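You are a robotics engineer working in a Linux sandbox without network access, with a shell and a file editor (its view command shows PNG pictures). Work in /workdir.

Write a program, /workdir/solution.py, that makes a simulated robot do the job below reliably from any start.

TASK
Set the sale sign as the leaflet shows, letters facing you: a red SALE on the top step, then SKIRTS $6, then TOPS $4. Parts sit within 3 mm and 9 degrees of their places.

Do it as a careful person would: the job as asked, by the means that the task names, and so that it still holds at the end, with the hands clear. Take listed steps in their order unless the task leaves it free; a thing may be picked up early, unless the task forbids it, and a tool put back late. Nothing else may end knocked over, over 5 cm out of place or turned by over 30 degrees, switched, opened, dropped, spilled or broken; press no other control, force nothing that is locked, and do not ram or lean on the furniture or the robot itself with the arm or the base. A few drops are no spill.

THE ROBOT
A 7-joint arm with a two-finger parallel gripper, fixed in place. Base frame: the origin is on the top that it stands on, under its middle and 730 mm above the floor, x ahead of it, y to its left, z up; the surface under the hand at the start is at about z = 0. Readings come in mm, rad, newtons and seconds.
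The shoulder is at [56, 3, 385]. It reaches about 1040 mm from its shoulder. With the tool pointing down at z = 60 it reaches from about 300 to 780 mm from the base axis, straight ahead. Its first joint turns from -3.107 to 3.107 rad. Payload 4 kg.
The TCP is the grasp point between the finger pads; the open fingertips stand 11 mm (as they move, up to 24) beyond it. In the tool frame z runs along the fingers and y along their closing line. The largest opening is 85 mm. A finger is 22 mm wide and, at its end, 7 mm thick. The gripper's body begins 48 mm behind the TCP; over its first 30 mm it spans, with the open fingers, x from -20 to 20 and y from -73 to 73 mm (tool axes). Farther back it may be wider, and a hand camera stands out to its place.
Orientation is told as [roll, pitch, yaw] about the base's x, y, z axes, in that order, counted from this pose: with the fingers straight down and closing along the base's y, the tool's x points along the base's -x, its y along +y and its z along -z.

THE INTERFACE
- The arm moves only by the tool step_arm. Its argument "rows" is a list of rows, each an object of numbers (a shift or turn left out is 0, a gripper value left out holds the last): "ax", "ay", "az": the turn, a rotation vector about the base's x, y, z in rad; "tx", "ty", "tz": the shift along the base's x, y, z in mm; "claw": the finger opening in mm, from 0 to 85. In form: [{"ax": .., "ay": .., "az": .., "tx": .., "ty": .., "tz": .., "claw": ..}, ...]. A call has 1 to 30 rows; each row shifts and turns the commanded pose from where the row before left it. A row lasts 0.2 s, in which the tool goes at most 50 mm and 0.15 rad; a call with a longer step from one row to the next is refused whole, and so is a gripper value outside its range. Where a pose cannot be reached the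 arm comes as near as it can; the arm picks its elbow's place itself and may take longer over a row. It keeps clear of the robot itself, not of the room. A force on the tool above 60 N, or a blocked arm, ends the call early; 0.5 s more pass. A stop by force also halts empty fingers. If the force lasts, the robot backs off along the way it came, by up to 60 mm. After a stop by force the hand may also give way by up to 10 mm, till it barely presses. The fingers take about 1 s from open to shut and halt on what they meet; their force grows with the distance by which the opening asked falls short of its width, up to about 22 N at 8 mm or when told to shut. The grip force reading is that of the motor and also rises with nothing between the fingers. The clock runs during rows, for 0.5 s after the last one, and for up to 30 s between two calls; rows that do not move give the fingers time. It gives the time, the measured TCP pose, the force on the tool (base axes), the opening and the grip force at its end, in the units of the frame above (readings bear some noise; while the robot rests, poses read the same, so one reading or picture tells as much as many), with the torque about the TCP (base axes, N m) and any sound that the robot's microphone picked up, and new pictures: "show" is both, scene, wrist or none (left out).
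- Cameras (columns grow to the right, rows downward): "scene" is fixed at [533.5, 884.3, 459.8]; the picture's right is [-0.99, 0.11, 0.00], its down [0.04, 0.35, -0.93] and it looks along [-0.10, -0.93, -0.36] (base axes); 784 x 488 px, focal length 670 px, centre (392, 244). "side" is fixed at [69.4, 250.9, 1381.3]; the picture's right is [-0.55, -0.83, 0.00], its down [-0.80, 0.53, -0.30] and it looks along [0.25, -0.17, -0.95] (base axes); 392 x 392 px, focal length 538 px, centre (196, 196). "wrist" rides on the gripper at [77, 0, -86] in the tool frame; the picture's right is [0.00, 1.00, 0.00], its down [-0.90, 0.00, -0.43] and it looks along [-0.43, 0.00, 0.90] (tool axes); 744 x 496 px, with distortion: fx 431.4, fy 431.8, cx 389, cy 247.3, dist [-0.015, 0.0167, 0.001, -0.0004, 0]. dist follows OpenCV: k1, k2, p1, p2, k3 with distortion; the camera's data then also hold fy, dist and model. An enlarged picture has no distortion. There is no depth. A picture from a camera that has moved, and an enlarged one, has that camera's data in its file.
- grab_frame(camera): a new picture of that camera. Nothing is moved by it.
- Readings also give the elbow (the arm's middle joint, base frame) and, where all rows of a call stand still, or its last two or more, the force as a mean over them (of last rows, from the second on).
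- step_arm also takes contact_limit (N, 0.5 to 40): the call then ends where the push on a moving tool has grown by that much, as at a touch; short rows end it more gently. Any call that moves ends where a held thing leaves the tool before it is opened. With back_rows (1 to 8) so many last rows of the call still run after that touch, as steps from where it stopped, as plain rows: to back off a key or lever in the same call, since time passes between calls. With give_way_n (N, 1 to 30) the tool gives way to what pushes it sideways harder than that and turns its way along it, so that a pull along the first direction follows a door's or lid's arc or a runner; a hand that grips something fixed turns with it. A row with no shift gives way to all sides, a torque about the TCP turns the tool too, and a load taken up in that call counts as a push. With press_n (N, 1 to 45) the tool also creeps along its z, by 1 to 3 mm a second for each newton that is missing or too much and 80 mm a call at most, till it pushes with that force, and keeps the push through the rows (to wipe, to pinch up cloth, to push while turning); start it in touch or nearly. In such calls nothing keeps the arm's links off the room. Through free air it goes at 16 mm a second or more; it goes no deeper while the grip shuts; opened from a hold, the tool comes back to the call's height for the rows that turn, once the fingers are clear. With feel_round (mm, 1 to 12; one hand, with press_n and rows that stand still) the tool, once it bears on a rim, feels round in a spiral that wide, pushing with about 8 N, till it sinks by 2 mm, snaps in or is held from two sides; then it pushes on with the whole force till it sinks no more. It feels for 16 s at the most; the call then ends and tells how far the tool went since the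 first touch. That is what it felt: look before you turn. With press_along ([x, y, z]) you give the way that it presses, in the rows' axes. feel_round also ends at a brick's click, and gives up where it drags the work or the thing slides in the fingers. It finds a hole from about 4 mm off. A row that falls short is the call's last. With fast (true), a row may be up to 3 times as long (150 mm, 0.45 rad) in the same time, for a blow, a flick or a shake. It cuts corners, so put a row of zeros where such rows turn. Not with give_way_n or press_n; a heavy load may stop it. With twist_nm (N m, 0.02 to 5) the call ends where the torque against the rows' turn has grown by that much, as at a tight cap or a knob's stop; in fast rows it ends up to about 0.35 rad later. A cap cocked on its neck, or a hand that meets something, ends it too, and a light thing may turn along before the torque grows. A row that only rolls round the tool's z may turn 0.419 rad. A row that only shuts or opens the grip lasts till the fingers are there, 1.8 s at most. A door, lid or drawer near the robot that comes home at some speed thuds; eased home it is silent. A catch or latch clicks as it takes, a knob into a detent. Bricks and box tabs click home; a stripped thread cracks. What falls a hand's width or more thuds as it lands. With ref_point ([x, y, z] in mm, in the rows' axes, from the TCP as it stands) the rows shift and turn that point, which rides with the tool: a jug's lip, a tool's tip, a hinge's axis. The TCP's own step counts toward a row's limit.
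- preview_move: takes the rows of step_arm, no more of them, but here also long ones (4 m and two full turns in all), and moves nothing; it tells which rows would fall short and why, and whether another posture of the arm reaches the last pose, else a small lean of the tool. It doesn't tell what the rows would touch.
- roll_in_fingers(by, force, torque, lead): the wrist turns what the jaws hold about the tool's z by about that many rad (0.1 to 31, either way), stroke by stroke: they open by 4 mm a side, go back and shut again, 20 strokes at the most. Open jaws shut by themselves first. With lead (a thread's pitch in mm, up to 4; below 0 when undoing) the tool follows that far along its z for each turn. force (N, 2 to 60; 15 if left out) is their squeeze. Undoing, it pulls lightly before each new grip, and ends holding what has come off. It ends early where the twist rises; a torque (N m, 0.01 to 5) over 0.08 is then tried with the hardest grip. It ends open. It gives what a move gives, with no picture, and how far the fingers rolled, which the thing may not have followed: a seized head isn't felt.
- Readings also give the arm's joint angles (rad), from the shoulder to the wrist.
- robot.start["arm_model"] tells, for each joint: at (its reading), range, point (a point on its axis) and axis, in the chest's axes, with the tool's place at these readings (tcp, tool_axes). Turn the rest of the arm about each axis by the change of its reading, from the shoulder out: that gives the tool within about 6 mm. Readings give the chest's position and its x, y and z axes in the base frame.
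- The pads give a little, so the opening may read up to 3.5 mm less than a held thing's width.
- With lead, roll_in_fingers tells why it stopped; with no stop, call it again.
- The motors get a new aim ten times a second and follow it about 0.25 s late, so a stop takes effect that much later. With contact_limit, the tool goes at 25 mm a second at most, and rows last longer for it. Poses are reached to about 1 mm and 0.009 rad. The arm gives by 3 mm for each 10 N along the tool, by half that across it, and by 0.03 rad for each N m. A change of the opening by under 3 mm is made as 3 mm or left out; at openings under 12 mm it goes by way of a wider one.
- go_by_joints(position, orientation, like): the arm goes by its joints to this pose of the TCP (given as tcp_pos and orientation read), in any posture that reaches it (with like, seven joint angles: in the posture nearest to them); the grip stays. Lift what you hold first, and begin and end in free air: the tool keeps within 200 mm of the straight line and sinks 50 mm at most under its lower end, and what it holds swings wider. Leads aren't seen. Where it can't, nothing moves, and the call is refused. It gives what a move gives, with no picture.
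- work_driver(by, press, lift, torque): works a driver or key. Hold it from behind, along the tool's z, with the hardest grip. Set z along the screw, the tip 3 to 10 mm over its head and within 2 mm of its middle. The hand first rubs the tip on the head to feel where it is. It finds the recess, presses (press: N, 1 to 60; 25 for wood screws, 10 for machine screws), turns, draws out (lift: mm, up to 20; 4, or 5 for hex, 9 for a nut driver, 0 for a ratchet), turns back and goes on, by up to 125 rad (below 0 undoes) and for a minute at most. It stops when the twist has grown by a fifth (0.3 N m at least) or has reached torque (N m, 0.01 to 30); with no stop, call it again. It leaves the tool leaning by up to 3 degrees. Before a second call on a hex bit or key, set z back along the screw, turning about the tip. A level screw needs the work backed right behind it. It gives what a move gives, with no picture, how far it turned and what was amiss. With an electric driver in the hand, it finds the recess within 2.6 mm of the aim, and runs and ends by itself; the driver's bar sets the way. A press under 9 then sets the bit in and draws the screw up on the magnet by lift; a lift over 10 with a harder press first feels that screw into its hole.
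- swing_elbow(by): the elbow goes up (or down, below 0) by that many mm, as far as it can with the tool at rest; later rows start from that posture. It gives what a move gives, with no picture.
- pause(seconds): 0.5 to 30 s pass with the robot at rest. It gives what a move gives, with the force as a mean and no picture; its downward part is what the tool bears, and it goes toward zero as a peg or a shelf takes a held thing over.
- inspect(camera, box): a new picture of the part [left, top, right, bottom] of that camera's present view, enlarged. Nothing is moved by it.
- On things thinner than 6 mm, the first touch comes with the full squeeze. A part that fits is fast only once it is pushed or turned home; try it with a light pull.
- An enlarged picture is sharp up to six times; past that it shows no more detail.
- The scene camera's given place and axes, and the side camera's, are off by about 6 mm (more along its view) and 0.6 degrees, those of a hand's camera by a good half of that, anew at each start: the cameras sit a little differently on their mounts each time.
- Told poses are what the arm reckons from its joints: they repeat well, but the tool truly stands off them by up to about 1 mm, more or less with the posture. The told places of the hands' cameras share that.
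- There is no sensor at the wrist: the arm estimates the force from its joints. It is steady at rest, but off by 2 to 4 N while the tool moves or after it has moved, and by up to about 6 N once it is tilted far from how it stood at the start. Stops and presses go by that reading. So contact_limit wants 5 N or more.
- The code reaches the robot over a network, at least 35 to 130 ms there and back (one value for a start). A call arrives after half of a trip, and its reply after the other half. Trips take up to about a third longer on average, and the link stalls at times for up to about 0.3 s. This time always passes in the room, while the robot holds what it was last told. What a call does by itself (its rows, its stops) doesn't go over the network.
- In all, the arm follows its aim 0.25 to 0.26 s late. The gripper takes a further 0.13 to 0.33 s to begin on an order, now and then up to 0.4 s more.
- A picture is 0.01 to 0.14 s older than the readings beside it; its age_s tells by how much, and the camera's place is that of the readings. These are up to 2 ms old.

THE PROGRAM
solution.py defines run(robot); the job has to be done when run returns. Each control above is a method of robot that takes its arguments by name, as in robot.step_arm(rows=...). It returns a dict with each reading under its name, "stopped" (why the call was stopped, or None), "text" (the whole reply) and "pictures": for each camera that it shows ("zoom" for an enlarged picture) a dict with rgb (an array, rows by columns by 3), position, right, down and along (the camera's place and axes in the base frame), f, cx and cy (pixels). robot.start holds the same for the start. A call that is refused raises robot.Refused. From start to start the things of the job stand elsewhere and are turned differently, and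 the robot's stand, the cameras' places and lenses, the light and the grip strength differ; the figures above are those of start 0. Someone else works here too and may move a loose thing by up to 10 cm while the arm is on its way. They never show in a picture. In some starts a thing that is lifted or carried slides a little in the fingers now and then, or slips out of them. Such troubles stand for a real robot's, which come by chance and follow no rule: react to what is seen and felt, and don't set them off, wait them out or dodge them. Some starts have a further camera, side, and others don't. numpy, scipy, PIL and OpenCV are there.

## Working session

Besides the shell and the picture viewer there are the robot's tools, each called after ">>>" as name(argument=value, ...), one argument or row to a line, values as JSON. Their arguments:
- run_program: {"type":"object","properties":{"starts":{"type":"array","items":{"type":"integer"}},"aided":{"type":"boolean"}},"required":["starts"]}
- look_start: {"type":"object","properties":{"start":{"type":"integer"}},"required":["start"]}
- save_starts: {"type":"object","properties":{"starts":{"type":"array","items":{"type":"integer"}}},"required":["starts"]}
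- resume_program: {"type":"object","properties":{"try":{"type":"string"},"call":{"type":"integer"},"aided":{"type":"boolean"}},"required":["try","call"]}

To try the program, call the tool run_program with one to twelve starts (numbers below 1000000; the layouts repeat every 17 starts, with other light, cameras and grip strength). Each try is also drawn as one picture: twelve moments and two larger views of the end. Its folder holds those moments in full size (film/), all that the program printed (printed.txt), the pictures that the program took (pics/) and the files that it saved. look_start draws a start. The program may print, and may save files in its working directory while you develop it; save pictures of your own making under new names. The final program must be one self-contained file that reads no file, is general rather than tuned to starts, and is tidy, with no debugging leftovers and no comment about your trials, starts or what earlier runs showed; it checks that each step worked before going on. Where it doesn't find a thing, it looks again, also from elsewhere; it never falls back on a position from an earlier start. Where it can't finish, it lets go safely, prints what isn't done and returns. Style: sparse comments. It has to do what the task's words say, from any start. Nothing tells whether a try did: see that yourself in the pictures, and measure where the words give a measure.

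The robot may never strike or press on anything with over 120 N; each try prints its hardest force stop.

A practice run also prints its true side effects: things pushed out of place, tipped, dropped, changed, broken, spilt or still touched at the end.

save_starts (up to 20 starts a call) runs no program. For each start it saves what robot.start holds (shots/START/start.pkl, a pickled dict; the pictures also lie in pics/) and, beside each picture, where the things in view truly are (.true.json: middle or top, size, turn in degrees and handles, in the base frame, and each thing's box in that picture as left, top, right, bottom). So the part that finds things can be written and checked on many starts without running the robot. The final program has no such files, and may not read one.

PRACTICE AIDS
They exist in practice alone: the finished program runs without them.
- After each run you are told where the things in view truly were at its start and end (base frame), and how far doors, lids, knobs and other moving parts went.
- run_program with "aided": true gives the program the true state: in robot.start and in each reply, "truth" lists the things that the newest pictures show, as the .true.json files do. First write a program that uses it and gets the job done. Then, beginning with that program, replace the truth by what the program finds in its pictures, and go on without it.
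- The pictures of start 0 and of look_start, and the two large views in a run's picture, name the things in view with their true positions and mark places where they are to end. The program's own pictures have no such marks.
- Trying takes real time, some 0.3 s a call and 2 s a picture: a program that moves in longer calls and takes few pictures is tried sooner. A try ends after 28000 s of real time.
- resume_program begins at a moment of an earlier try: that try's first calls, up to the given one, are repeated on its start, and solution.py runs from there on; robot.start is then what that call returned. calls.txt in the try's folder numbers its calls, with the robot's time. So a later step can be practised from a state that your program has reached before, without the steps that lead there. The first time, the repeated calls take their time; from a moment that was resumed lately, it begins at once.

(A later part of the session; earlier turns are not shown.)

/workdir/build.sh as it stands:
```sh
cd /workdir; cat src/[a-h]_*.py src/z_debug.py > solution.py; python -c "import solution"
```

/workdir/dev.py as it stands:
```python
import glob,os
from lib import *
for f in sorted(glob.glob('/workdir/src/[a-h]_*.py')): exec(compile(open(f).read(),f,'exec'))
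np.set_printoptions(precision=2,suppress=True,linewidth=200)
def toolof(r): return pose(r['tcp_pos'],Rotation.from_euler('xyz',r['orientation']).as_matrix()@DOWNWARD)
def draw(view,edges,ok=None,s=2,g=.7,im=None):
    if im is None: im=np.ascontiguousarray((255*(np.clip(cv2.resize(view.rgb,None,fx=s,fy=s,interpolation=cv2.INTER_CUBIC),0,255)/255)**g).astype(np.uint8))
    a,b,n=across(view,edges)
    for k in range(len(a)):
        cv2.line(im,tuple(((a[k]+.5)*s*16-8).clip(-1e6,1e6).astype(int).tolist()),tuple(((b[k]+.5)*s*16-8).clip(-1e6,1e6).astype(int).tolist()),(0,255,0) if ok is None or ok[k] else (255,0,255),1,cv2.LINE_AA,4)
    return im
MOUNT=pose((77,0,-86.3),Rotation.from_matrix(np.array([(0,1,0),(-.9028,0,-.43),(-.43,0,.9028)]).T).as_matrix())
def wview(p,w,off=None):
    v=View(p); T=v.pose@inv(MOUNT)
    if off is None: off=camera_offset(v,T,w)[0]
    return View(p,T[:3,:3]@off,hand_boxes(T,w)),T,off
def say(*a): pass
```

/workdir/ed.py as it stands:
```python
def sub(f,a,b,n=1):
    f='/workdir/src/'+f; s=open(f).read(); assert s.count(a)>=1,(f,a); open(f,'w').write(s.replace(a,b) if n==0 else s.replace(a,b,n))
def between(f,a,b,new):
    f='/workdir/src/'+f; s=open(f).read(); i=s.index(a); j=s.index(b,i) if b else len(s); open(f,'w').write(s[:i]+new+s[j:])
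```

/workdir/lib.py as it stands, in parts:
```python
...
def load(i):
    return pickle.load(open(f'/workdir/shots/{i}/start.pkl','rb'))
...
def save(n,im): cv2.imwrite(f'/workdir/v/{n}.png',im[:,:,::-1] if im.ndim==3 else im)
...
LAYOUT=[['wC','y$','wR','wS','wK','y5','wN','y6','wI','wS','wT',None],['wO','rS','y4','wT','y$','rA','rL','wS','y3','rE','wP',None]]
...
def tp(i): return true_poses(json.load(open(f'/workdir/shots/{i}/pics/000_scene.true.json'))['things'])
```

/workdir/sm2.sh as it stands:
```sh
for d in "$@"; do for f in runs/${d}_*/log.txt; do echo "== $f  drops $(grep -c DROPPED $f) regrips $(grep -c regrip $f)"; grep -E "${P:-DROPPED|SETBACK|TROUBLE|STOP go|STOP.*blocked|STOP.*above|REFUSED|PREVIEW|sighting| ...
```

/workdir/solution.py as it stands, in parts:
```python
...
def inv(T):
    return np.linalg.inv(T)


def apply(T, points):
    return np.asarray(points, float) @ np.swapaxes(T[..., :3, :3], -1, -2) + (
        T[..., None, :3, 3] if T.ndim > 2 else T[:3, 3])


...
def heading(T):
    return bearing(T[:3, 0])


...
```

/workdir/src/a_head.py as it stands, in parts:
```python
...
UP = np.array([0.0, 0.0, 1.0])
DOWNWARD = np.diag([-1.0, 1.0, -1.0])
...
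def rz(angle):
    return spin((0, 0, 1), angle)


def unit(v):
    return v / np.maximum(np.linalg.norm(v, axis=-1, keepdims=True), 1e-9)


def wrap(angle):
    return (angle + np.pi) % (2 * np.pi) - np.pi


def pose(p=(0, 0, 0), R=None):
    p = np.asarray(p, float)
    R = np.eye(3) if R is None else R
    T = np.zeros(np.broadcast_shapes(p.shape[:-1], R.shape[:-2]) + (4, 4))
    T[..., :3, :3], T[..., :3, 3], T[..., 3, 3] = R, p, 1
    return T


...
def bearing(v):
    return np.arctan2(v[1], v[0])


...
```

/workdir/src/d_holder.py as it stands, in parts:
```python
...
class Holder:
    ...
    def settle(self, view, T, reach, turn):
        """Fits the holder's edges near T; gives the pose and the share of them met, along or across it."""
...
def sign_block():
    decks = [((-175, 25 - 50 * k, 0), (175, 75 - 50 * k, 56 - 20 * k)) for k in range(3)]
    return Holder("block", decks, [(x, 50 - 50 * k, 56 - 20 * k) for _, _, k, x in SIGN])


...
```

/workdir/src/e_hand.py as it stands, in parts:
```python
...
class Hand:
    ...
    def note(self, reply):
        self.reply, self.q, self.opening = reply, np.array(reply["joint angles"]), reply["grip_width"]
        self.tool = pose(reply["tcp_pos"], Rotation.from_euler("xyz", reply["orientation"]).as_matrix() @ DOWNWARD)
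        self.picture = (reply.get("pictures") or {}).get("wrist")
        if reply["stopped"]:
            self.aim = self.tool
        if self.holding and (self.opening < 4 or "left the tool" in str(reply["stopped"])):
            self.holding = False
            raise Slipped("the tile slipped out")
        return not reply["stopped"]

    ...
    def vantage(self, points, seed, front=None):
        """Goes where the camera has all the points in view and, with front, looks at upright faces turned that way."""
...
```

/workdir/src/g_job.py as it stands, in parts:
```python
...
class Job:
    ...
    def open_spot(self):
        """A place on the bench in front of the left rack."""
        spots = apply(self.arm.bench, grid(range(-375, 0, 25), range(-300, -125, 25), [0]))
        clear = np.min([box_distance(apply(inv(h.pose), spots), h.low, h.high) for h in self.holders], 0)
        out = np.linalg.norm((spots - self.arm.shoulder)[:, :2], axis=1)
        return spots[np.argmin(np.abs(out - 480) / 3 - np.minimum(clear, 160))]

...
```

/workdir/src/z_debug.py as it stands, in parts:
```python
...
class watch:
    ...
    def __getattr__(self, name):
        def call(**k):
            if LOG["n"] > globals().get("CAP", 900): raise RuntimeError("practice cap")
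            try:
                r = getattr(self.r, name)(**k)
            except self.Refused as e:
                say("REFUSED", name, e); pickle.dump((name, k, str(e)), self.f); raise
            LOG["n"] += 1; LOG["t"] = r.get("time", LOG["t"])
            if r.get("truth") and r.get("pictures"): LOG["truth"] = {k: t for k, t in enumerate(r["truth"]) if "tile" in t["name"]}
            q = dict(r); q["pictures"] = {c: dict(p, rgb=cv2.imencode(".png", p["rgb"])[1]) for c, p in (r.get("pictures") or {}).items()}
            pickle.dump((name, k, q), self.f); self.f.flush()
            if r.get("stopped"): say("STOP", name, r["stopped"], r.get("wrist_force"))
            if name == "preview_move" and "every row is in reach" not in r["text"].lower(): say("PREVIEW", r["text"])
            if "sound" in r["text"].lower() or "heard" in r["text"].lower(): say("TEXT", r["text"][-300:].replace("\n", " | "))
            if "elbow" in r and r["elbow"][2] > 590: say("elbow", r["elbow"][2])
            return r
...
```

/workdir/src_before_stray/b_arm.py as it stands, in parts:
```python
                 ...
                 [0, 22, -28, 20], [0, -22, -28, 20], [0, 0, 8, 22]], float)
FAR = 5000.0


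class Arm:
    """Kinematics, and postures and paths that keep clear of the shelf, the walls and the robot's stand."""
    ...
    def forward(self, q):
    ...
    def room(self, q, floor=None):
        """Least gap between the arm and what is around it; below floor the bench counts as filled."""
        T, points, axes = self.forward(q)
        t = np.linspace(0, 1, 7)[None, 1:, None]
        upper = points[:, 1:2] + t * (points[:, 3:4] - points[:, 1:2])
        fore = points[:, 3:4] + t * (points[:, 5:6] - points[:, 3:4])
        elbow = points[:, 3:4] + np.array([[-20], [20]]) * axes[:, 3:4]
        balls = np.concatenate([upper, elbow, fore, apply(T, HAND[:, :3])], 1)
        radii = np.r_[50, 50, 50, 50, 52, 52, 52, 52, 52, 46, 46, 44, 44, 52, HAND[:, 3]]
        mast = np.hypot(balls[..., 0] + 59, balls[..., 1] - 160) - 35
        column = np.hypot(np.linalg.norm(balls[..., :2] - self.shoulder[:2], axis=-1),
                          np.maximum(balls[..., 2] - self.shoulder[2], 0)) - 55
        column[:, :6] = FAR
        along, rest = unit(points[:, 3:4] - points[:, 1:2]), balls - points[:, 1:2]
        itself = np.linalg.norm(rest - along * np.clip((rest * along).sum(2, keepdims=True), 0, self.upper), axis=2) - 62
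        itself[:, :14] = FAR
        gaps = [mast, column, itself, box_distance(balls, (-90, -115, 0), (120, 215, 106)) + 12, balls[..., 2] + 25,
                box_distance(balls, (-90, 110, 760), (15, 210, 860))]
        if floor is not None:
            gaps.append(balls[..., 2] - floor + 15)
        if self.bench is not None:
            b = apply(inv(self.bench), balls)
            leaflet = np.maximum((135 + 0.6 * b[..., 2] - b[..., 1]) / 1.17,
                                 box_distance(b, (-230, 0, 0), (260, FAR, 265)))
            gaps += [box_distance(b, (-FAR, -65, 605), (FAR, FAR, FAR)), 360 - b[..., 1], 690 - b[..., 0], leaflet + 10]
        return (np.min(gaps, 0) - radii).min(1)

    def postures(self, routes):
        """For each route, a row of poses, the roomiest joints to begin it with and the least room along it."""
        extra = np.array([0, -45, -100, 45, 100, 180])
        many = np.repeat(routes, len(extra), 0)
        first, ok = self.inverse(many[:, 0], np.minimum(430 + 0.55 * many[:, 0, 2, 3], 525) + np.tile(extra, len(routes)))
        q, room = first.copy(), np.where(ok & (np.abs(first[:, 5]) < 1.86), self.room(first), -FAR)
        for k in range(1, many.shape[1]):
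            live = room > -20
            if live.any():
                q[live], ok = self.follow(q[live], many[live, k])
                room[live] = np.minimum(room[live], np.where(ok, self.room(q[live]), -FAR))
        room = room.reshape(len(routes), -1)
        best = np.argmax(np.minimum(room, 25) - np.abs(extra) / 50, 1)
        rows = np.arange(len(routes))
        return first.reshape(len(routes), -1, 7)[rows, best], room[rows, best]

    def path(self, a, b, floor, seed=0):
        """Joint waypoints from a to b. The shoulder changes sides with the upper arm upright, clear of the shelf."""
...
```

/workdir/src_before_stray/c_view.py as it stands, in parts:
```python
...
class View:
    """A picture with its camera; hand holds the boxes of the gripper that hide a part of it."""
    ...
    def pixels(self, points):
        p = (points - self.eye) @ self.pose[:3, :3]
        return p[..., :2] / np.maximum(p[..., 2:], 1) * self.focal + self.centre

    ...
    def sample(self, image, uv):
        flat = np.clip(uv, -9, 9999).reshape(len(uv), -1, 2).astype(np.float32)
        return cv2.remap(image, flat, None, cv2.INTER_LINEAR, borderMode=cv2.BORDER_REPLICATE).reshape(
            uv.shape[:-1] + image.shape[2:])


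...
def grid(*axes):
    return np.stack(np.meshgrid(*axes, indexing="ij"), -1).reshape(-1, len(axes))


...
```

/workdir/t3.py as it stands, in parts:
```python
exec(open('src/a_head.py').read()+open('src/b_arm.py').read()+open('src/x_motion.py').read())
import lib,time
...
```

View /workdir/v/ends.png

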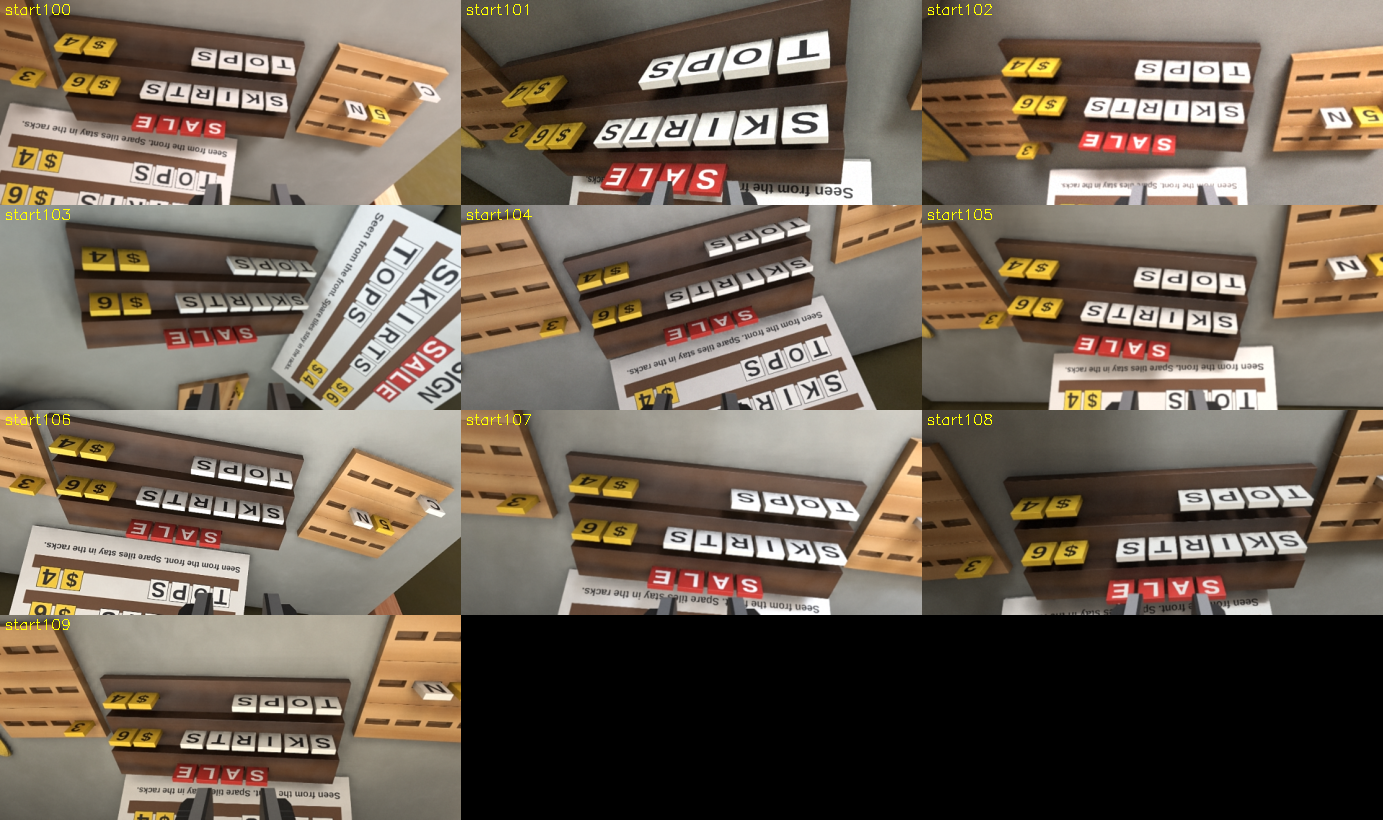

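View /workdir/runs/019_start104/film.png

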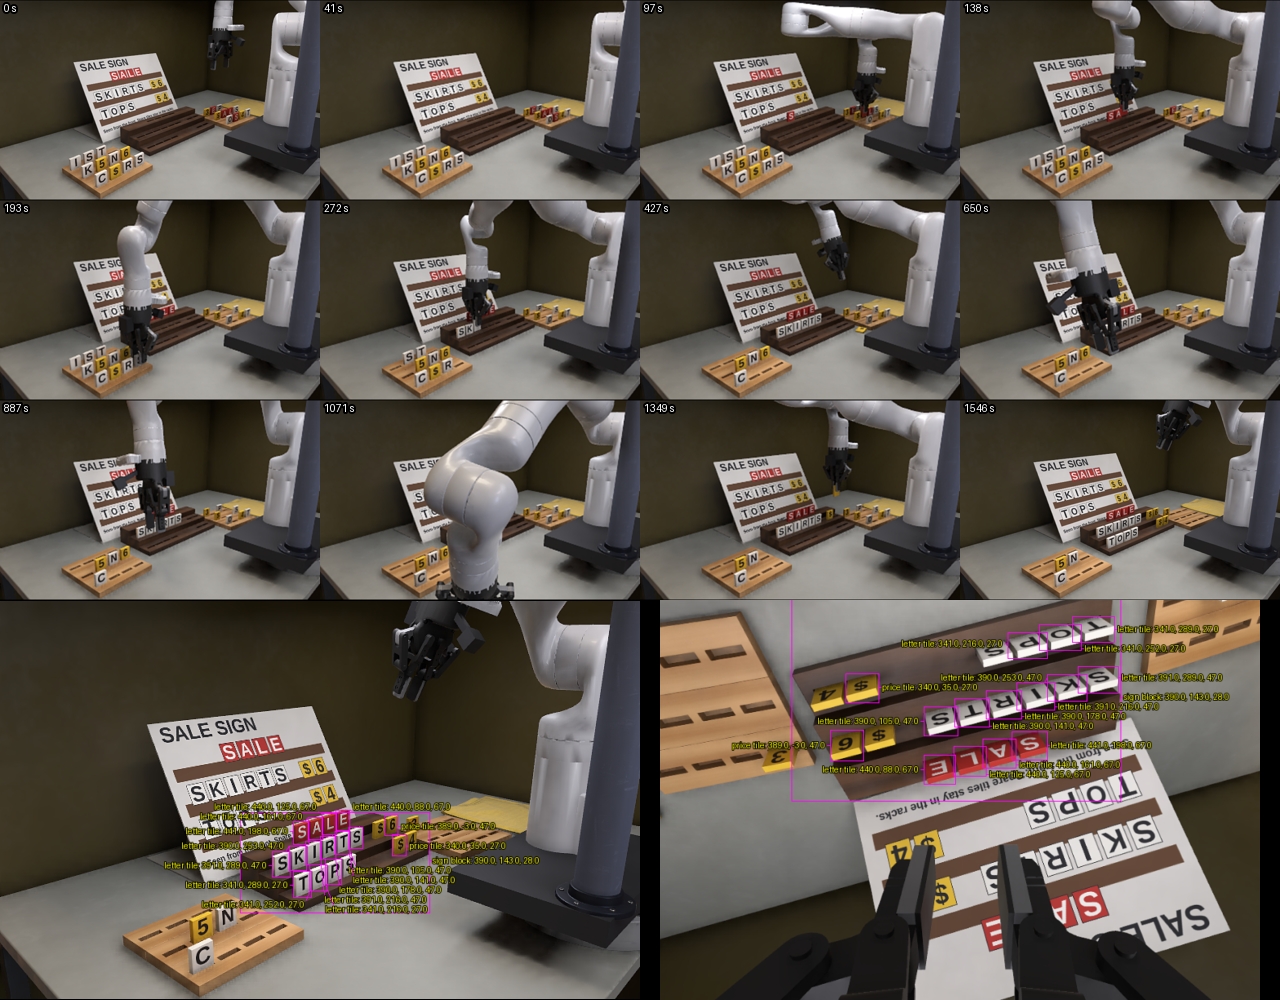

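```bash
cd /workdir; cp -r src src_v1; sh build.sh; cat rp.py lib.py | head -80; cat t42.py; ls runs/018_start43 | head -40
```

```text
from dev import *
def calls(run):
    f=open(glob.glob(f'/workdir/runs/{run:03d}_*/calls.pkl')[0] if isinstance(run,int) else run+'/calls.pkl','rb'); out=[]
    while True:
        try: c=pickle.load(f)
        except EOFError: break
        if not isinstance(c[2],str): out.append(c)
    return out
def pic(c,cam='wrist'):
    p=dict(c[2]['pictures'][cam])
    if p['rgb'].ndim<3: p['rgb']=cv2.imdecode(p['rgb'],-1)
    return p
def calls_to(run,last):
    f=open(run+'/calls.pkl','rb'); out=[]
    while len(out)<=last:
        try: c=pickle.load(f)
        except EOFError: break
        if not isinstance(c[2],str): out.append(c)
    return out
import json,glob,pickle,numpy as np,cv2
def load(i):
    return pickle.load(open(f'/workdir/shots/{i}/start.pkl','rb'))
def truth(i):
    th={}
    for f in sorted(glob.glob(f'/workdir/shots/{i}/pics/*.true.json')):
        for t in json.load(open(f))['things']:
            th[(t['name'],tuple(t['centre']))]=t
    return list(th.values())
def proj(c,P):
    P=np.asarray(P,float); d=P-np.asarray(c['position'])
    z=d@np.asarray(c['along']); x=d@np.asarray(c['right'])/z; y=d@np.asarray(c['down'])/z
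    if c.get('dist') is not None:
        k1,k2,p1,p2,k3=c['dist']; r=x*x+y*y; g=1+k1*r+k2*r*r+k3*r**3
        x,y=x*g+2*p1*x*y+p2*(r+2*x*x), y*g+p1*(r+2*y*y)+2*p2*x*y
    return np.stack([c['f']*x+c['cx'],c.get('fy',c['f'])*y+c['cy']],-1)
def ray(c,uv):
    uv=np.asarray(uv,float)
    x=(uv[...,0]-c['cx'])/c['f']; y=(uv[...,1]-c['cy'])/c.get('fy',c['f'])
    return x[...,None]*np.asarray(c['right'])+y[...,None]*np.asarray(c['down'])+np.asarray(c['along'])
def onz(c,uv,z):
    r=ray(c,uv); p=np.asarray(c['position']); return p+r*((z-p[2])/r[...,2])[...,None]
def Rz(a): return np.array([[np.cos(a),-np.sin(a),0],[np.sin(a),np.cos(a),0],[0,0,1]])
def rect(c,o,yaw,z,xr,yr,s):
    xs=np.arange(xr[0],xr[1],1/s); ys=np.arange(yr[1],yr[0],-1/s)
    X,Y=np.meshgrid(xs,ys); P=np.stack([X,Y,0*X+z],-1)@Rz(yaw).T+np.array([o[0],o[1],0])
    uv=proj(c,P).astype(np.float32)
    return cv2.remap(c['rgb'],uv[...,0],uv[...,1],cv2.INTER_CUBIC)
def save(n,im): cv2.imwrite(f'/workdir/v/{n}.png',im[:,:,::-1] if im.ndim==3 else im)
def tframe(i):
    T=truth(i); P=np.array([t['centre'] for t in T[1:]])
    ym=np.mean([t['yaw'] for t in T[1:]]); yaw=np.radians(-90 if ym>-110 else -135)
    Q=P@Rz(yaw); m=Q[:,0].mean(); o=(Q[Q[:,0]<m].mean(0)+Q[Q[:,0]>m].mean(0))/2
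    o=np.array([np.round((o[0]+4)/50)*50-4,np.round((o[1]-35)/50)*50+35,0])
    return Rz(yaw)@o,yaw
GRID=[(1,1,0),(1,1,1),(1,2,1),(1,1,2),(0,1,2),(0,0,1),(0,0,2),(0,2,0),(1,3,0),(0,3,0),(1,0,1),(0,3,1),(0,2,2),(1,0,0),(1,2,2)]
LAYOUT=[['wC','y$','wR','wS','wK','y5','wN','y6','wI','wS','wT',None],['wO','rS','y4','wT','y$','rA','rL','wS','y3','rE','wP',None]]
def P4(p,yaw):
    T=np.eye(4); T[:3,:3]=Rz(yaw); T[:2,3]=p[:2]; return T
def true_poses(T):
    out=[P4(T[0]['centre'],np.radians(T[0]['yaw']))]
    for r in (0,1):
        A=np.array([[43*(g[1]-1.5),58*(g[2]-1)] for g in GRID if g[0]==r]); B=np.array([t['centre'][:2] for t,g in zip(T[1:],GRID) if g[0]==r])
        a=A-A.mean(0); b=B-B.mean(0); yaw=np.arctan2((a[:,0]*b[:,1]-a[:,1]*b[:,0]).sum(),(a*b).sum())
        out.append(P4(B.mean(0)-Rz(yaw)[:2,:2]@A.mean(0),yaw))
    return out
def tp(i): return true_poses(json.load(open(f'/workdir/shots/{i}/pics/000_scene.true.json'))['things'])
from rp import *
from t36 import box_edges
C=calls_to('runs/017_start42',595)
f=pickle.load(open('runs/017_start42/found0506.pkl','rb'))
H=[sign_block(),tile_rack('l'),tile_rack('r')]
for h,(T,tiles) in zip(H,f[5]): h.pose,h.tiles=T,tiles
H[0].tiles[8]=('white','T'); print(H[1].tiles,H[2].tiles); H[2].tiles[7]=None
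G=Ground(H); rows=[]
for ns,c,r in (((542,547,550),(348,-190,0),140),((552,554,557),(348,-190,0),140),((577,580,583),(263,-43,0),140),((585,587,590,592),(360,-158,56),35)):
    cl=[Clues(wview(pic(C[n]),24,f[3])[0],H,'white') for n in ns]
    P=find_stray(cl,G,f[4],np.array(c,float),r); print(ns,evidence(cl,P)[:4],P[:3,:3,3].round().tolist(),P[0,2,:3],[k.worth(P[:1],.7)[0].round(1) for k in cl])
for k in cl:
    v=k.view; im=draw(v,carried(P[0],box_edges()),s=2); uv=v.pixels(P[0,:3,3])*2; M=np.array([[1,0,150-uv[0]],[0,1,150-uv[1]]])
    e=np.dstack([(k.gaps[:12].min(0)==0)*255,(k.gaps[12]==0)*120,k.known*200]).astype(np.uint8)
    rows.append(np.vstack([cv2.warpAffine(x,M,(300,300)) for x in (im,cv2.resize(e,None,fx=2,fy=2,interpolation=0))]))
save('a',np.hstack(rows))
calls.pkl
calls.txt
film
film.png
found0243.pkl
found0267.pkl
found0273.pkl
found0297.pkl
found0323.pkl
found0376.pkl
found0401.pkl
found0426.pkl
found0448.pkl
found0501.pkl
found0525.pkl
found0546.pkl
found0597.pkl
log.txt
pics
printed.txt
solution.py
```

```bash
cd /workdir; cat > t44.py <<'E'
import pickle,glob,numpy as np
from solution import *
for s,p in ((43,(478,-65,4)),(55,(380,-300,4))):
    f=sorted(glob.glob('runs/018_start%d/found*.pkl'%s))[-1]
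    n,tile,T,off,bench,hs=pickle.load(open(f,'rb'))
    print(s,apply(inv(bench),p),[ (apply(inv(bench),h[0][:3,3]).round(), round(np.degrees(heading(inv(bench)@h[0])))) for h in hs])
E
python t44.py; P='DROPPED|SETBACK|TROUBLE|sighting|closer|FOUND|regrip|as from' N=200 W=150 sh sm2.sh 018 | awk '/start43/,/start53/' | tail -50
```

```text
43 [215.8  165.26   4.  ] [(array([-5., 77.,  0.]), -2), (array([-299.,    3.,    0.]), 2), (array([308.,   4.,   0.]), 3)]
55 [186.34 141.43   4.  ] [(array([ 6., 13.,  0.]), 4), (array([-311.,   -3.,    0.]), -6), (array([296.,  -5.,   0.]), 0)]
214 513s sighting [350.2 314.5 0. ] [346.20 467.31 39.23 | -85.4 115.1 74.0] [ 3.5 0.97 -0.19]
220 531s sighting [435.2 167.28 0. ] [471.57 244.39 80.62 | 27.1 -47.7 113.1] [3.39 2.55 1.65]
229 553s sighting [265.2 167.28 0. ] [288.85 136.02 4.43 | 11.4 120.3 120.4] [19.66 4.74]
243 589s closer [289.19 136.02 4.21 | 9.5 120.3 119.8] [23.58] 4
243 589s FOUND ('white', 'S') [289.19 136.02 4. ] [-0. 1. 0.] False [('err', [0.2, 0.0, 0.0], 90)]
243 589s regrip 44.00 [-0. 0. -1.] to [0. 1. 0.] [ 76.53 486.1 4. ] 24
267 690s closer [76.57 486.18 4.62 | 64.2 77.2 78.0] [18.62] 3
267 690s FOUND ('white', 'S') [ 76.57 486.18 4. ] [-0. 1. 0.] False [('err', [0.6, -0.8, 0.0], 90)]
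267 690s regrip 32.00 [ 0.71 -0. -0.71] to [0. 0. 1.] [ 76.53 486.1 22. ] 13
267 690s SETBACK the place is out of reach [-11.00 510.40 198.19 | 115.1 121.8 -33.4]
273 728s closer [76.78 485.69 4.84 | 63.9 77.5 78.9] [19.4] 3
273 728s FOUND ('white', 'S') [ 76.78 485.69 4. ] [0. 1. 0.] False [('err', [0.8, -1.3, 0.0], 90)]
273 728s regrip 32.00 [-0.71 -0. -0.71] to [0. 0. 1.] [ 76.53 486.1 22. ] 13
297 847s closer [77.40 485.25 22.61 | 0.9 0.4 87.1] [19.28] 3
297 847s FOUND ('white', 'S') [ 77.4 485.25 22. ] [-0. -0. 1.] False [('err', [0.4, -1.7, 0.0], 0)]
297 847s regrip 8.00 [ 0. -0. -1.] to [0. 0. 1.] [ 76.53 486.1 22. ] 24
323 971s closer [77.96 485.30 21.65 | -0.6 0.7 161.3] [23.77] 4
323 971s FOUND ('white', 'S') [ 77.96 485.3 22. ] [-0. 0. 1.] True [('err', [1.0, -0.7, 0.0], 0)]
323 971s as from a slot [0 1]
353 1025s DROPPED ('white', 'K') 5 0.00 [327.4 517.3 164.6]
364 1046s sighting [327.4 517.3 0. ] [348.00 572.87 4.78 | 87.8 25.6 26.8] [16.87 4.79 3.33]
376 1072s closer [348.56 573.19 4.87 | 30.7 -109.5 -108.4] [25.13] 4
376 1072s FOUND ('white', 'K') [348.56 573.19 4. ] [-0. 1. 0.] False [('err', [-0.4, -0.8, 0.0], 90)]
376 1072s regrip 32.00 [-0. -0. -1.] to [0. 1. 0.] [ 76.53 486.1 4. ] 24
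401 1169s closer [78.14 488.55 5.84 | 35.3 97.3 98.3] [19.31] 3
401 1169s FOUND ('white', 'K') [ 78.14 488.55 5.84] [-0.11 0.99 0.06] False [('err', [1.1, 1.5, 1.8], 90)]
401 1169s regrip 32.00 [ 0.66 -0.11 -0.74] to [0. 0. 1.] [ 76.53 486.1 22. ] 13
426 1265s closer [77.70 484.15 24.81 | 0.5 1.0 93.1] [16.94] 3
426 1265s FOUND ('white', 'K') [ 77.7 484.15 22. ] [ 0. -0. 1.] False [('err', [0.7, -0.9, 0.0], 0)]
426 1265s regrip 8.00 [-0. -0. -1.] to [0. 0. 1.] [ 76.53 486.1 22. ] 24
448 1318s closer [78.10 487.04 23.10 | 0.2 -2.3 -153.6] [16.4] 3
448 1318s FOUND ('white', 'K') [ 78.1 487.04 22. ] [0. 0. 1.] True [('err', [0.1, 0.0, 0.0], 0)]
448 1318s as from a slot [0 1]
481 1406s DROPPED ('white', 'I') 6 0.88 [412.1 187.6 164.3]
492 1430s sighting [412.1 187.6 0. ] [410.59 233.76 58.02 | -0.1 -0.9 87.7] [13.03 6.77 5.59]
501 1452s closer [411.17 233.36 58.47 | -1.3 0.3 88.0] [18.45] 4
501 1452s FOUND ('white', 'I') [411.17 233.36 58. ] [0. 0. 1.] True [('err', [0.2, -0.6, 0.0], 0)]
501 1452s regrip 8.00 [-0. 0. -1.] to [0. 0. 1.] [ 76.53 486.1 22. ] 24
525 1543s closer [77.76 485.94 23.14 | -1.8 -0.0 102.9] [17.97] 3
525 1543s FOUND ('white', 'I') [ 77.76 485.94 22. ] [0. 0. 1.] False [('err', [1.8, -1.1, 0.0], 0)]
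525 1543s regrip 8.00 [-0. 0. -1.] to [0. 0. 1.] [ 76.53 486.1 22. ] 24
546 1597s closer [77.86 486.73 21.47 | 0.8 0.3 25.9] [16.63] 3
546 1597s FOUND ('white', 'I') [ 77.86 486.73 22. ] [ 0. -0. 1.] True [('err', [0.9, -0.3, 0.0], 0)]
546 1597s as from a slot [0 1]
577 1685s DROPPED ('white', 'R') 7 0.06 [315.4 403. 164.8]
586 1700s sighting [315.4 403. 0. ] [292.13 456.44 19.79 | -3.3 -125.6 -127.8] [7.55 4.74]
597 1753s closer [292.45 456.27 20.04 | -89.7 2.0 1.8] [18.5] 4
597 1753s FOUND ('white', 'R') [292.45 456.27 20. ] [0. 1. 0.] False [('err', [0.5, -0.7, 0.0], 90)]
597 1753s regrip 44.00 [ 0. 0. -1.] to [0. 1. 0.] [ 76.53 486.1 4. ] 24
== runs/018_start53/log.txt  drops 7 regrips 9
```

```bash
cd /workdir; for d in runs/019_*; do python - "$d" <<'E'
import sys,os,glob,time
d=sys.argv[1]; m=[os.path.getmtime(f) for f in glob.glob(d+'/*')+glob.glob(d+'/pics/*')]
print(d,time.strftime('%H:%M:%S',time.gmtime(min(m))),time.strftime('%H:%M:%S',time.gmtime(max(m))))
E
done; grep -B12 -h "slipped out" runs/01[0-8]_*/log.txt | grep -E "TAKE|PLACE|SLIDE|slipped|STOP|grip " | cut -c1-170 | head -50; df -h /workdir | tail -1
```

```text
runs/019_start100 00:00:00 16:02:23
runs/019_start101 00:00:00 16:14:43
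runs/019_start102 00:00:00 16:04:36
runs/019_start103 00:00:00 16:04:09
runs/019_start104 00:00:00 16:50:49
runs/019_start105 00:00:00 16:03:16
runs/019_start106 00:00:00 16:03:24
runs/019_start107 00:00:00 16:03:07
runs/019_start108 00:00:00 16:03:18
runs/019_start109 00:00:00 16:03:15
52 100s TAKE ('red', 'L') right rack 6 for 2 [0 1] -18.00
59 110s   grip 8.10 38.20
63 115s STOP go_by_joints the held thing left the tool; the commanded pose is now the measured one [-0.1, -1.0, -0.5]
63 115s SETBACK the tile slipped out [294.60 -248.10 167.20 | 71.1 -165.2 -0.3]
/dev/vda        252G  7.6G   74G  10% /
```

```bash
cd /workdir; grep -h -E "REFUSED|PREVIEW|out of reach" runs/018_*/log.txt | cut -c1-330 | head -30; cat t38.py | head -30; cat dev.py
```

```text
267 690s SETBACK the place is out of reach [-11.00 510.40 198.19 | 115.1 121.8 -33.4]
103 275s SETBACK the place is out of reach [67.50 469.40 166.00 | -115.9 88.2 48.1]
103 275s SETBACK the place is out of reach [67.50 469.40 166.00 | -115.9 88.2 48.1]
204 586s SETBACK the place is out of reach [81.10 491.30 165.60 | 161.0 17.8 -66.9]
204 586s SETBACK the place is out of reach [81.10 491.30 165.60 | 161.0 17.8 -66.9]
204 586s SETBACK the place is out of reach [81.10 491.30 165.60 | 161.0 17.8 -66.9]
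17 44s PREVIEW would fall short: row 7 (row 7: the arm would meet the robot's body; short by 16.0 mm and 0.0 rad; no clear posture reaches the last pose from here; it does with the tool turned by [-0.017, 0.244, 0.105] rad about the base axes)
17 44s SETBACK the place is out of reach [166.50 -155.20 165.40 | -56.9 138.5 16.2]
20 54s PREVIEW would fall short: row 7 (row 7: the arm would meet the robot's body; short by 16.0 mm and 0.0 rad; no clear posture reaches the last pose from here; it does with the tool turned by [0.157, 0.157, 0.14] rad about the base axes)
20 54s SETBACK the place is out of reach [166.40 -155.00 165.20 | -150.0 -62.2 -43.0]
22 56s PREVIEW would fall short: row 7 (row 7: the arm would meet the robot's body; short by 16.0 mm and 0.0 rad; no clear posture reaches the last pose from here; it does with the tool turned by [0.157, 0.157, 0.157] rad about the base axes)
22 56s SETBACK the place is out of reach [166.10 -155.60 164.90 | -147.4 -61.3 -47.5]
from rp import *
import time,sys
from multiprocessing import Pool
from t36 import holders,D
def one(i):
    d=D[i]; H=holders(d)
    views=[wview(p,24,d['off'])[0] for p in d['pics']]
    clues=[Clues(v,H,d['load'][0]) for v in views]; t0=time.time(); G=Ground(H); t1=time.time()
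    c=d['tool'][:3,3]*(1,1,0)
    if d['truth']: T,W=find_stray(clues,G,d['bench'],np.array(d['truth']['centre'],float),20)
    else: T,W=find_stray(clues,G,d['bench'],c,100)
    T=at_rest(T,G); T,known=right_way(T,d['load'],clues); t2=time.time()
    ways=regrips(T,G); t3=time.time()
    f=open(d['run']+'/calls.pkl','rb'); arm=Arm(pickle.load(f)[2]); arm.bench=d['bench']
    std=T@FOOT@np.array([grasp(*g) for g in GRASPS]); tight=tightness(G,std,8)
    s=''
    if ways:
        room=approaches(arm,np.array([T@w[1] for w in ways]))[2]
        ok=np.flatnonzero(room>3)
        if len(ok): w=ways[ok[0]]; s='cost %.0f w%d tilt %.0f rest %s nok %d'%(w[0],w[2],np.degrees(np.arccos(-(T@w[1])[2,2])),w[3][2].round(),len(ok))
    print(i,d['load'],'%.1f %.1f'%(t1-t0,t3-t2),'%.0f'%sum(W),T[2,:3].round(1),'z%.0f'%T[2,3],known,'std',(tight<9).sum(),'ways',len(ways),s,flush=True)
    return T
if __name__=='__main__':
    with Pool(2) as p: Ts=p.map(one,eval(sys.argv[1]),1)
    pickle.dump(Ts,open('found.pkl','wb'))
import glob,os
from lib import *
for f in sorted(glob.glob('/workdir/src/[a-h]_*.py')): exec(compile(open(f).read(),f,'exec'))
np.set_printoptions(precision=2,suppress=True,linewidth=200)
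def toolof(r): return pose(r['tcp_pos'],Rotation.from_euler('xyz',r['orientation']).as_matrix()@DOWNWARD)
def draw(view,edges,ok=None,s=2,g=.7,im=None):
    if im is None: im=np.ascontiguousarray((255*(np.clip(cv2.resize(view.rgb,None,fx=s,fy=s,interpolation=cv2.INTER_CUBIC),0,255)/255)**g).astype(np.uint8))
    a,b,n=across(view,edges)
    for k in range(len(a)):
        cv2.line(im,tuple(((a[k]+.5)*s*16-8).clip(-1e6,1e6).astype(int).tolist()),tuple(((b[k]+.5)*s*16-8).clip(-1e6,1e6).astype(int).tolist()),(0,255,0) if ok is None or ok[k] else (255,0,255),1,cv2.LINE_AA,4)
    return im
MOUNT=pose((77,0,-86.3),Rotation.from_matrix(np.array([(0,1,0),(-.9028,0,-.43),(-.43,0,.9028)]).T).as_matrix())
def wview(p,w,off=None):
    v=View(p); T=v.pose@inv(MOUNT)
    if off is None: off=camera_offset(v,T,w)[0]
    return View(p,T[:3,:3]@off,hand_boxes(T,w)),T,off
def say(*a): pass
```

```bash
cd /workdir; cat > fake.py <<'E'
from dev import *
class Fake:
    class Refused(Exception): pass
    def __init__(s,i):
        s.start=load(i); s.arm=Arm(s.start); s.q=np.array(s.start['joint angles']); s.n=0
    def reply(s):
        T=s.arm.forward(s.q)[0][0]
        return {'joint angles':s.q,'grip_width':24,'tcp_pos':T[:3,3],'orientation':Rotation.from_matrix(T[:3,:3]@DOWNWARD).as_euler('xyz'),'stopped':None}
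    def go_by_joints(s,position,orientation,like): s.q=np.array(like); s.n+=1; return s.reply()
    def preview_move(s,rows): return {'text':'every row is in reach'}
def job(i):
    j=Job(Fake(i)); P=tp(i)
    for h,T in zip(j.holders,P): h.pose=T
    l,r=P[1][:3,3],P[2][:3,3]; j.arm.bench=pose((l+r)/2,rz(bearing(r-l)))
    for rack,L in zip(j.racks,LAYOUT): rack.tiles=[t and ({'w':'white','y':'yellow','r':'red'}[t[0]],t[1]) for t in L]
    j.hand.look=lambda: j.hand.tool@MOUNT
    return j
E
cat > t45.py <<'E'
from fake import *
import sys,time
from multiprocessing import Pool
def one(i):
    j=job(i); p=j.open_spot()+UP*22; out=[]
    pts=p+grid((-25,25),(-25,25),(0,30)); rad=bearing(p-j.arm.shoulder)
    for k in range(8):
        d=rz(rad+k*np.pi/4)[:,0]; t=time.time()
        e=j.hand.vantage(pts,5+k,d)
        out.append('%5s q1 %4.1f %2.0fs'%('None' if e is None else '%.2f'%(unit(e[:3,3]-p)@d),j.hand.q[0],time.time()-t))
    return '%2d %s rad %4.0f front %4.0f | '%(i,p[:2].round(),np.degrees(rad),np.degrees(wrap(heading(j.block.pose)-np.pi/2-rad)))+' |'.join(out)
with Pool(2) as p:
    for s in p.imap(one,range(17)): print(s,flush=True)
E
OMP_NUM_THREADS=1 timeout 560 python t45.py
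```

```text
 0 [374. 362.] rad   49 front   80 |  0.53 q1  1.4  0s | 0.54 q1  1.5  0s | 0.53 q1  1.5  0s | 0.49 q1  1.5  0s | 0.52 q1  1.6  0s | 0.58 q1  1.3  0s | 0.52 q1  1.3  0s | 0.52 q1  1.2  0s
 1 [432. 384.] rad   46 front   -4 |  0.53 q1  1.0  0s | 0.54 q1  1.6  0s | 0.53 q1  1.6  0s | 0.49 q1  1.7  0s | 0.53 q1  1.6  0s | 0.57 q1  1.2  0s | 0.52 q1  1.2  0s | 0.52 q1  1.1  0s
 2 [ 59. 485.] rad   90 front   90 |  0.50 q1  1.5  0s | 0.53 q1  1.6  0s | None q1  1.6 177s | None q1  1.6 180s | 0.47 q1  1.6 35s | 0.51 q1  1.6  0s | 0.52 q1  1.3  0s | 0.52 q1  1.4  0s
 3 [398. 343.] rad   45 front   80 |  0.54 q1  1.3  0s | 0.54 q1  1.7  0s | 0.53 q1  1.5  0s | 0.49 q1  1.4  0s | 0.53 q1  1.5  0s | 0.57 q1  1.2  0s | 0.52 q1  1.2  0s | 0.52 q1  1.2  0s
 4 [394. 346.] rad   46 front   93 |  0.54 q1  1.3  7s | 0.54 q1  1.7  0s | 0.53 q1  1.6  0s | 0.49 q1  1.4  0s | 0.53 q1  1.7  0s | 0.57 q1  1.2  0s | 0.52 q1  1.3  0s | 0.52 q1  1.2  0s
 5 [ 71. 481.] rad   89 front   92 |  0.49 q1  1.6  0s | 0.53 q1  1.6  0s | None q1  1.6 177s | None q1  1.6 179s | None q1  1.6 172s | 0.61 q1  1.6  0s | 0.50 q1  1.6  0s | 0.52 q1  1.3  0s
```

```bash
cd /workdir; cat > t46.py <<'E'
from fake import *
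j=job(2); p=j.open_spot()+UP*22
print(j.arm.shoulder,j.hand.q,j.arm.limits.T)
pts=p+grid((-25,25),(-25,25),(0,30)); rad=bearing(p-j.arm.shoulder)
j.hand.travel=lambda q: print('   ',q,j.arm.forward(q)[0][0,:3,3],j.arm.forward(q)[1][0,3],j.arm.room(q))
for k in (2,3,4): print(k); j.hand.vantage(pts,5+k,rz(rad+k*np.pi/4)[:,0])
for i in range(17): 
    j=job(i); print(i,j.arm.shoulder,j.hand.q, np.degrees(heading(j.arm.bench)).round())
E
python t46.py
```

```text
[ 60.    0.  384.9] [ 1.32  1.05  1.98  2.15 -0.92  1.59 -2.2 ] [[-3.05 -2.2  -3.05  0.03 -3.05 -2.04 -3.05]
 [ 3.05  2.2   3.05  2.53  3.05  2.04  3.05]]
2
    [ 2.83  1.21  1.39  1.85 -1.    0.87 -2.63] [-46.03 481.92 167.35] [-314.22  131.59  525.81] [27.83]
    [ 2.86  1.21  1.48  1.7  -0.93  1.18 -2.79] [-100.72  459.13  194.8 ] [-316.77  121.22  528.34] [31.29]
    [ 2.94  1.21  1.68  1.82 -1.09  1.19 -2.73] [-105.04  463.53  239.3 ] [-325.19   91.93  527.85] [41.15]
    [ 2.91  1.21  1.55  1.84 -0.88  1.19  0.67] [-52.9  410.98 206.64] [-322.12  103.24  528.31] [37.34]
    [ 2.83  1.21  1.7   1.69 -1.14  1.43 -2.66] [-126.4   464.79  243.54] [-312.88  133.65  527.59] [27.12]
3
    [ 2.86  1.21  1.65  2.3  -1.46  1.17 -1.42] [-37.22 380.07 169.19] [-316.68  121.13  528.74] [31.32]
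    [ 2.93  1.22  1.46  1.85 -0.95  1.19 -1.97] [-93.   390.79 166.76] [-325.49   94.31  525.35] [40.37]
    [ 2.84  1.21  1.72  2.11 -1.28  1.32 -1.77] [-55.6  396.05 199.34] [-314.08  128.75  528.95] [28.76]
    [ 3.02  1.21  1.64  1.87 -1.01  1.3  -2.03] [-122.31  388.05  212.8 ] [-331.17   60.97  528.15] [51.57]
    [ 2.96  1.21  1.6   2.25 -1.3   1.    1.36] [-23.35 373.78 171.51] [-326.25   85.02  529.21] [43.47]
4
    [ 1.45  0.69  0.6   1.92 -0.97  0.88 -2.14] [196.58 430.81 172.58] [ 99.09 267.8  707.18] [34.53]
    [ 3.03  1.21  1.65  2.12 -1.03  1.18 -1.06] [-48.32 338.77 191.48] [-331.37   58.09  528.81] [52.53]
    [ 1.63  0.68  1.02  2.17 -1.1   1.1  -2.68] [173.17 340.54 193.75] [ 52.58 268.01 709.36] [25.79]
    [ 2.83  1.21  1.6   1.99 -1.14  1.24 -1.81] [-50.37 402.49 183.57] [-313.33  131.15  528.66] [27.96]
    [ 1.64  0.7   0.73  2.13 -1.48  0.77 -0.99] [166.45 455.17 165.93] [ 49.14 273.81 704.32] [30.78]
0 [ 60.1  -0.2 384.9] [-2.17 -0.75 -1.47  2.09 -0.79  1.26 -2.1 ] -135.0
1 [ 60.    -0.08 385.  ] [ 0.71  0.35 -0.12  1.69  0.04  1.1   2.3 ] -135.0
2 [ 60.    0.  384.9] [ 1.32  1.05  1.98  2.15 -0.92  1.59 -2.2 ] -90.0
3 [ 59.9  -0.1 384.7] [ 0.38  0.86  1.41  1.94 -0.92  1.22 -1.76] -135.0
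4 [ 59.9   -0.08 384.6 ] [-1.97  1.08 -1.65  2.06  1.1   1.41  3.06] -135.0
5 [ 60.    0.  384.9] [ 1.16  0.31 -0.07  1.78  0.03  1.04  1.9 ] -92.0
6 [ 60.    0.  384.7] [ 0.86  1.29  2.15  2.14 -1.    1.87 -1.69] -90.0
7 [ 60.    -0.08 384.8 ] [-0.81  0.41 -1.24  2.04  0.47  1.01  2.48] -137.0
8 [ 59.9    0.02 384.8 ] [ 1.07 -1.22  1.34  2.11  1.16  1.58  3.06] -136.0
9 [ 60.1  -0.2 384.9] [ 1.58  0.83  1.74  2.13 -0.85  1.32 -2.63] -92.0
10 [ 60.1    0.12 384.7 ] [-1.5   1.4  -1.8   1.54  1.4   1.8   3.06] -135.0
11 [ 59.8    0.02 384.8 ] [ 0.14  0.46 -0.49  1.84  0.27  0.91  2.38] -137.0
12 [ 59.9   0.  384.7] [ 1.31  1.05  1.98  2.15 -0.92  1.59 -2.19] -91.0
13 [ 60.2   0.2 384.9] [ 0.27  1.31  2.15  2.11 -1.02  1.9  -1.12] -137.0
14 [ 60.1   0.2 384.7] [-1.22  1.   -1.62  2.14  1.05  1.31  2.27] -91.0
15 [ 60.1    0.22 384.9 ] [-1.45  1.18 -1.51  1.55  1.18  1.53  3.06] -135.0
16 [ 59.9   0.  384.8] [-2.12 -1.03 -1.55  1.89 -1.05  1.42 -2.3 ] -90.0
```

```bash
cd /workdir; python - <<'E'
from ed import *
sub('b_arm.py','FAR = 5000.0\n','MAST = np.array([-59.0, 160.0])\nFAR = 5000.0\n')
sub('b_arm.py','mast = np.hypot(balls[..., 0] + 59, balls[..., 1] - 160) - 35','mast = np.linalg.norm(balls[..., :2] - MAST, axis=-1) - 35')
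sub('b_arm.py','extra = np.array([0, -45, -100, 45, 100, 180])','extra = np.array([0, -45, -100, 45, 100, 180, 240])')
sub('b_arm.py','''        q, room = first.copy(), np.where(ok & (np.abs(first[:, 5]) < 1.86), self.room(first), -FAR)
''','''        ok &= (np.abs(first[:, 5]) < 1.86) & (first[:, 0] < bearing(MAST - self.shoulder[:2]))
        q, room = first.copy(), np.where(ok, self.room(first), -FAR)
''')
E
OMP_NUM_THREADS=1 timeout 560 python t45.py
```

```text
 0 [374. 362.] rad   49 front   80 |  0.53 q1  1.4  0s | 0.54 q1  1.5  0s | 0.53 q1  1.5  0s | 0.49 q1  1.5  0s | 0.52 q1  1.6  0s | 0.58 q1  1.3  0s | 0.52 q1  1.3  0s | 0.52 q1  1.2  0s
 1 [432. 384.] rad   46 front   -4 |  0.53 q1  1.0  0s | 0.54 q1  1.6  0s | 0.53 q1  1.6  0s | 0.49 q1  1.7  0s | 0.53 q1  1.6  0s | 0.57 q1  1.2  0s | 0.52 q1  1.2  0s | 0.52 q1  1.1  0s
 2 [ 59. 485.] rad   90 front   90 |  0.50 q1  1.5  0s | 0.53 q1  1.6  0s | 0.40 q1  1.6  0s | None q1  1.6 32s | 0.50 q1  1.2  0s | 0.63 q1  1.2  0s | 0.53 q1  1.3  0s | 0.52 q1  1.4  0s
 3 [398. 343.] rad   45 front   80 |  0.54 q1  1.3  0s | 0.54 q1  1.7  0s | 0.53 q1  1.5  0s | 0.49 q1  1.4  0s | 0.53 q1  1.5  0s | 0.57 q1  1.2  0s | 0.52 q1  1.2  0s | 0.52 q1  1.2  0s
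 4 [394. 346.] rad   46 front   93 |  0.54 q1  1.3  5s | 0.54 q1  1.7  0s | 0.53 q1  1.6  0s | 0.49 q1  1.4  0s | 0.53 q1  1.7  0s | 0.57 q1  1.2  0s | 0.52 q1  1.3  0s | 0.52 q1  1.2  0s
 5 [ 71. 481.] rad   89 front   92 |  0.49 q1  1.6  0s | 0.53 q1  1.6  0s | 0.45 q1  1.6  0s | 0.49 q1 -3.0  1s | 0.48 q1  1.3  2s | 0.63 q1  1.1  0s | 0.54 q1  1.3  0s | 0.52 q1  1.3  0s
 6 [ 30. 469.] rad   94 front   83 |  0.50 q1  1.6  0s | 0.54 q1  1.7  0s | 0.50 q1 -3.0  1s | 0.62 q1 -3.0  0s | 0.50 q1  1.3  2s | 0.53 q1  1.4  0s | 0.53 q1  1.4  0s | 0.51 q1  1.4  0s
 7 [424. 296.] rad   39 front   92 |  0.54 q1  1.2  0s | 0.53 q1  1.7  0s | 0.58 q1  1.7  0s | 0.53 q1  1.5  0s | 0.58 q1  1.1  0s | 0.53 q1  1.1  0s | 0.50 q1  1.2  0s | 0.53 q1  1.1  0s
 8 [405. 344.] rad   45 front   88 |  0.53 q1  1.1  4s | 0.57 q1  1.4  0s | 0.53 q1  1.7  0s | 0.49 q1  1.4  0s | 0.53 q1  1.5  0s | 0.56 q1  1.2  0s | 0.52 q1  1.2  0s | 0.53 q1  1.1  0s
 9 [ 81. 482.] rad   88 front   88 |  0.51 q1  1.5  0s | 0.53 q1  1.6  0s | 0.46 q1  1.7  0s | 0.49 q1 -3.0  5s | 0.48 q1  1.3  1s | 0.61 q1  1.5  0s | 0.50 q1  1.5  0s | 0.53 q1  1.3  0s
10 [379. 366.] rad   49 front   74 |  0.53 q1  1.3 11s | 0.54 q1  1.5  0s | 0.53 q1  1.5  0s | 0.49 q1  1.4  0s | 0.52 q1  1.6  0s | 0.58 q1  1.3  0s | 0.52 q1  1.3  0s | 0.52 q1  1.2  0s
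11 [416. 339.] rad   44 front   93 |  0.53 q1  1.1  0s | 0.57 q1  1.3  0s | 0.53 q1  1.7  0s | 0.49 q1  1.7  0s | 0.56 q1  1.2  0s | 0.56 q1  1.2  0s | 0.53 q1  1.2  0s | 0.53 q1  1.1  0s
12 [ 91. 471.] rad   86 front  104 |  0.51 q1  1.5  0s | 0.53 q1  1.6  0s | 0.48 q1  1.7  0s | 0.50 q1 -3.0  1s | 0.48 q1  1.3  2s | 0.47 q1  1.2  0s | 0.52 q1  1.7  0s | 0.51 q1  1.6  0s
13 [356. 369.] rad   51 front   85 |  0.53 q1  1.4  0s | 0.54 q1  1.6  0s | 0.53 q1  1.6  0s | 0.49 q1  1.5  0s | 0.49 q1  1.3  0s | 0.59 q1  1.4  0s | 0.51 q1  1.4  0s | 0.51 q1  1.3  0s
14 [ 92. 477.] rad   86 front   85 |  0.51 q1  1.5  1s | 0.53 q1  1.6  0s | 0.48 q1  1.7  0s | 0.50 q1 -3.0  1s | 0.48 q1  1.3  2s | 0.48 q1  1.3  0s | 0.52 q1  1.7  0s | 0.51 q1  1.6  0s
15 [428. 308.] rad   40 front  102 |  0.54 q1  1.2  1s | 0.53 q1  1.7  0s | 0.58 q1  1.6  0s | 0.53 q1  1.5  0s | 0.50 q1  0.9  0s | 0.54 q1  1.1  0s | 0.50 q1  1.2  0s | 0.53 q1  1.1  0s
16 [ 31. 470.] rad   93 front   87 |  0.50 q1  1.6  1s | 0.54 q1  1.7  0s | None q1  1.7  0s | 0.62 q1 -3.0  1s | 0.50 q1  1.3  2s | 0.53 q1  1.3  0s | 0.53 q1  1.4  0s | 0.51 q1  1.4  0s
```

```bash
cd /workdir; python - <<'E'
from ed import *
sub('b_arm.py','(first[:, 0] < bearing(MAST - self.shoulder[:2]))','(np.abs(first[:, 0]) < bearing(MAST - self.shoulder[:2]))')
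E
cat > t47.py <<'E'
from dev import *
ims=[]
for i in range(17):
    s=load(i); P=tp(i); l,r=P[1][:3,3],P[2][:3,3]; B=pose((l+r)/2,rz(bearing(r-l)))
    v=View(s['pictures']['scene'])
    T,sh=sign_block().settle(v,P[0],16,0.05)
    v.eye=v.eye+P[0][:3,3]-T[:3,3]
    g=grid(np.arange(300,-120,-2.),np.arange(-330,350,2.),[0])[:,[1,0,2]]
    im=v.sample(v.rgb,v.pixels(apply(B,g)).reshape(210,340,2))
    im=np.ascontiguousarray(im.clip(0,255).astype(np.uint8))
    cv2.rectangle(im,(50,-5),(295,82),(0,255,0),1); cv2.putText(im,str(i),(3,200),0,.5,(255,0,255))
    ims.append(im)
while len(ims)%4: ims.append(0*ims[0])
save('a',np.vstack([np.hstack(ims[i:i+4]) for i in range(0,len(ims),4)]))
E
python t47.py
```

```text
(no output)
```

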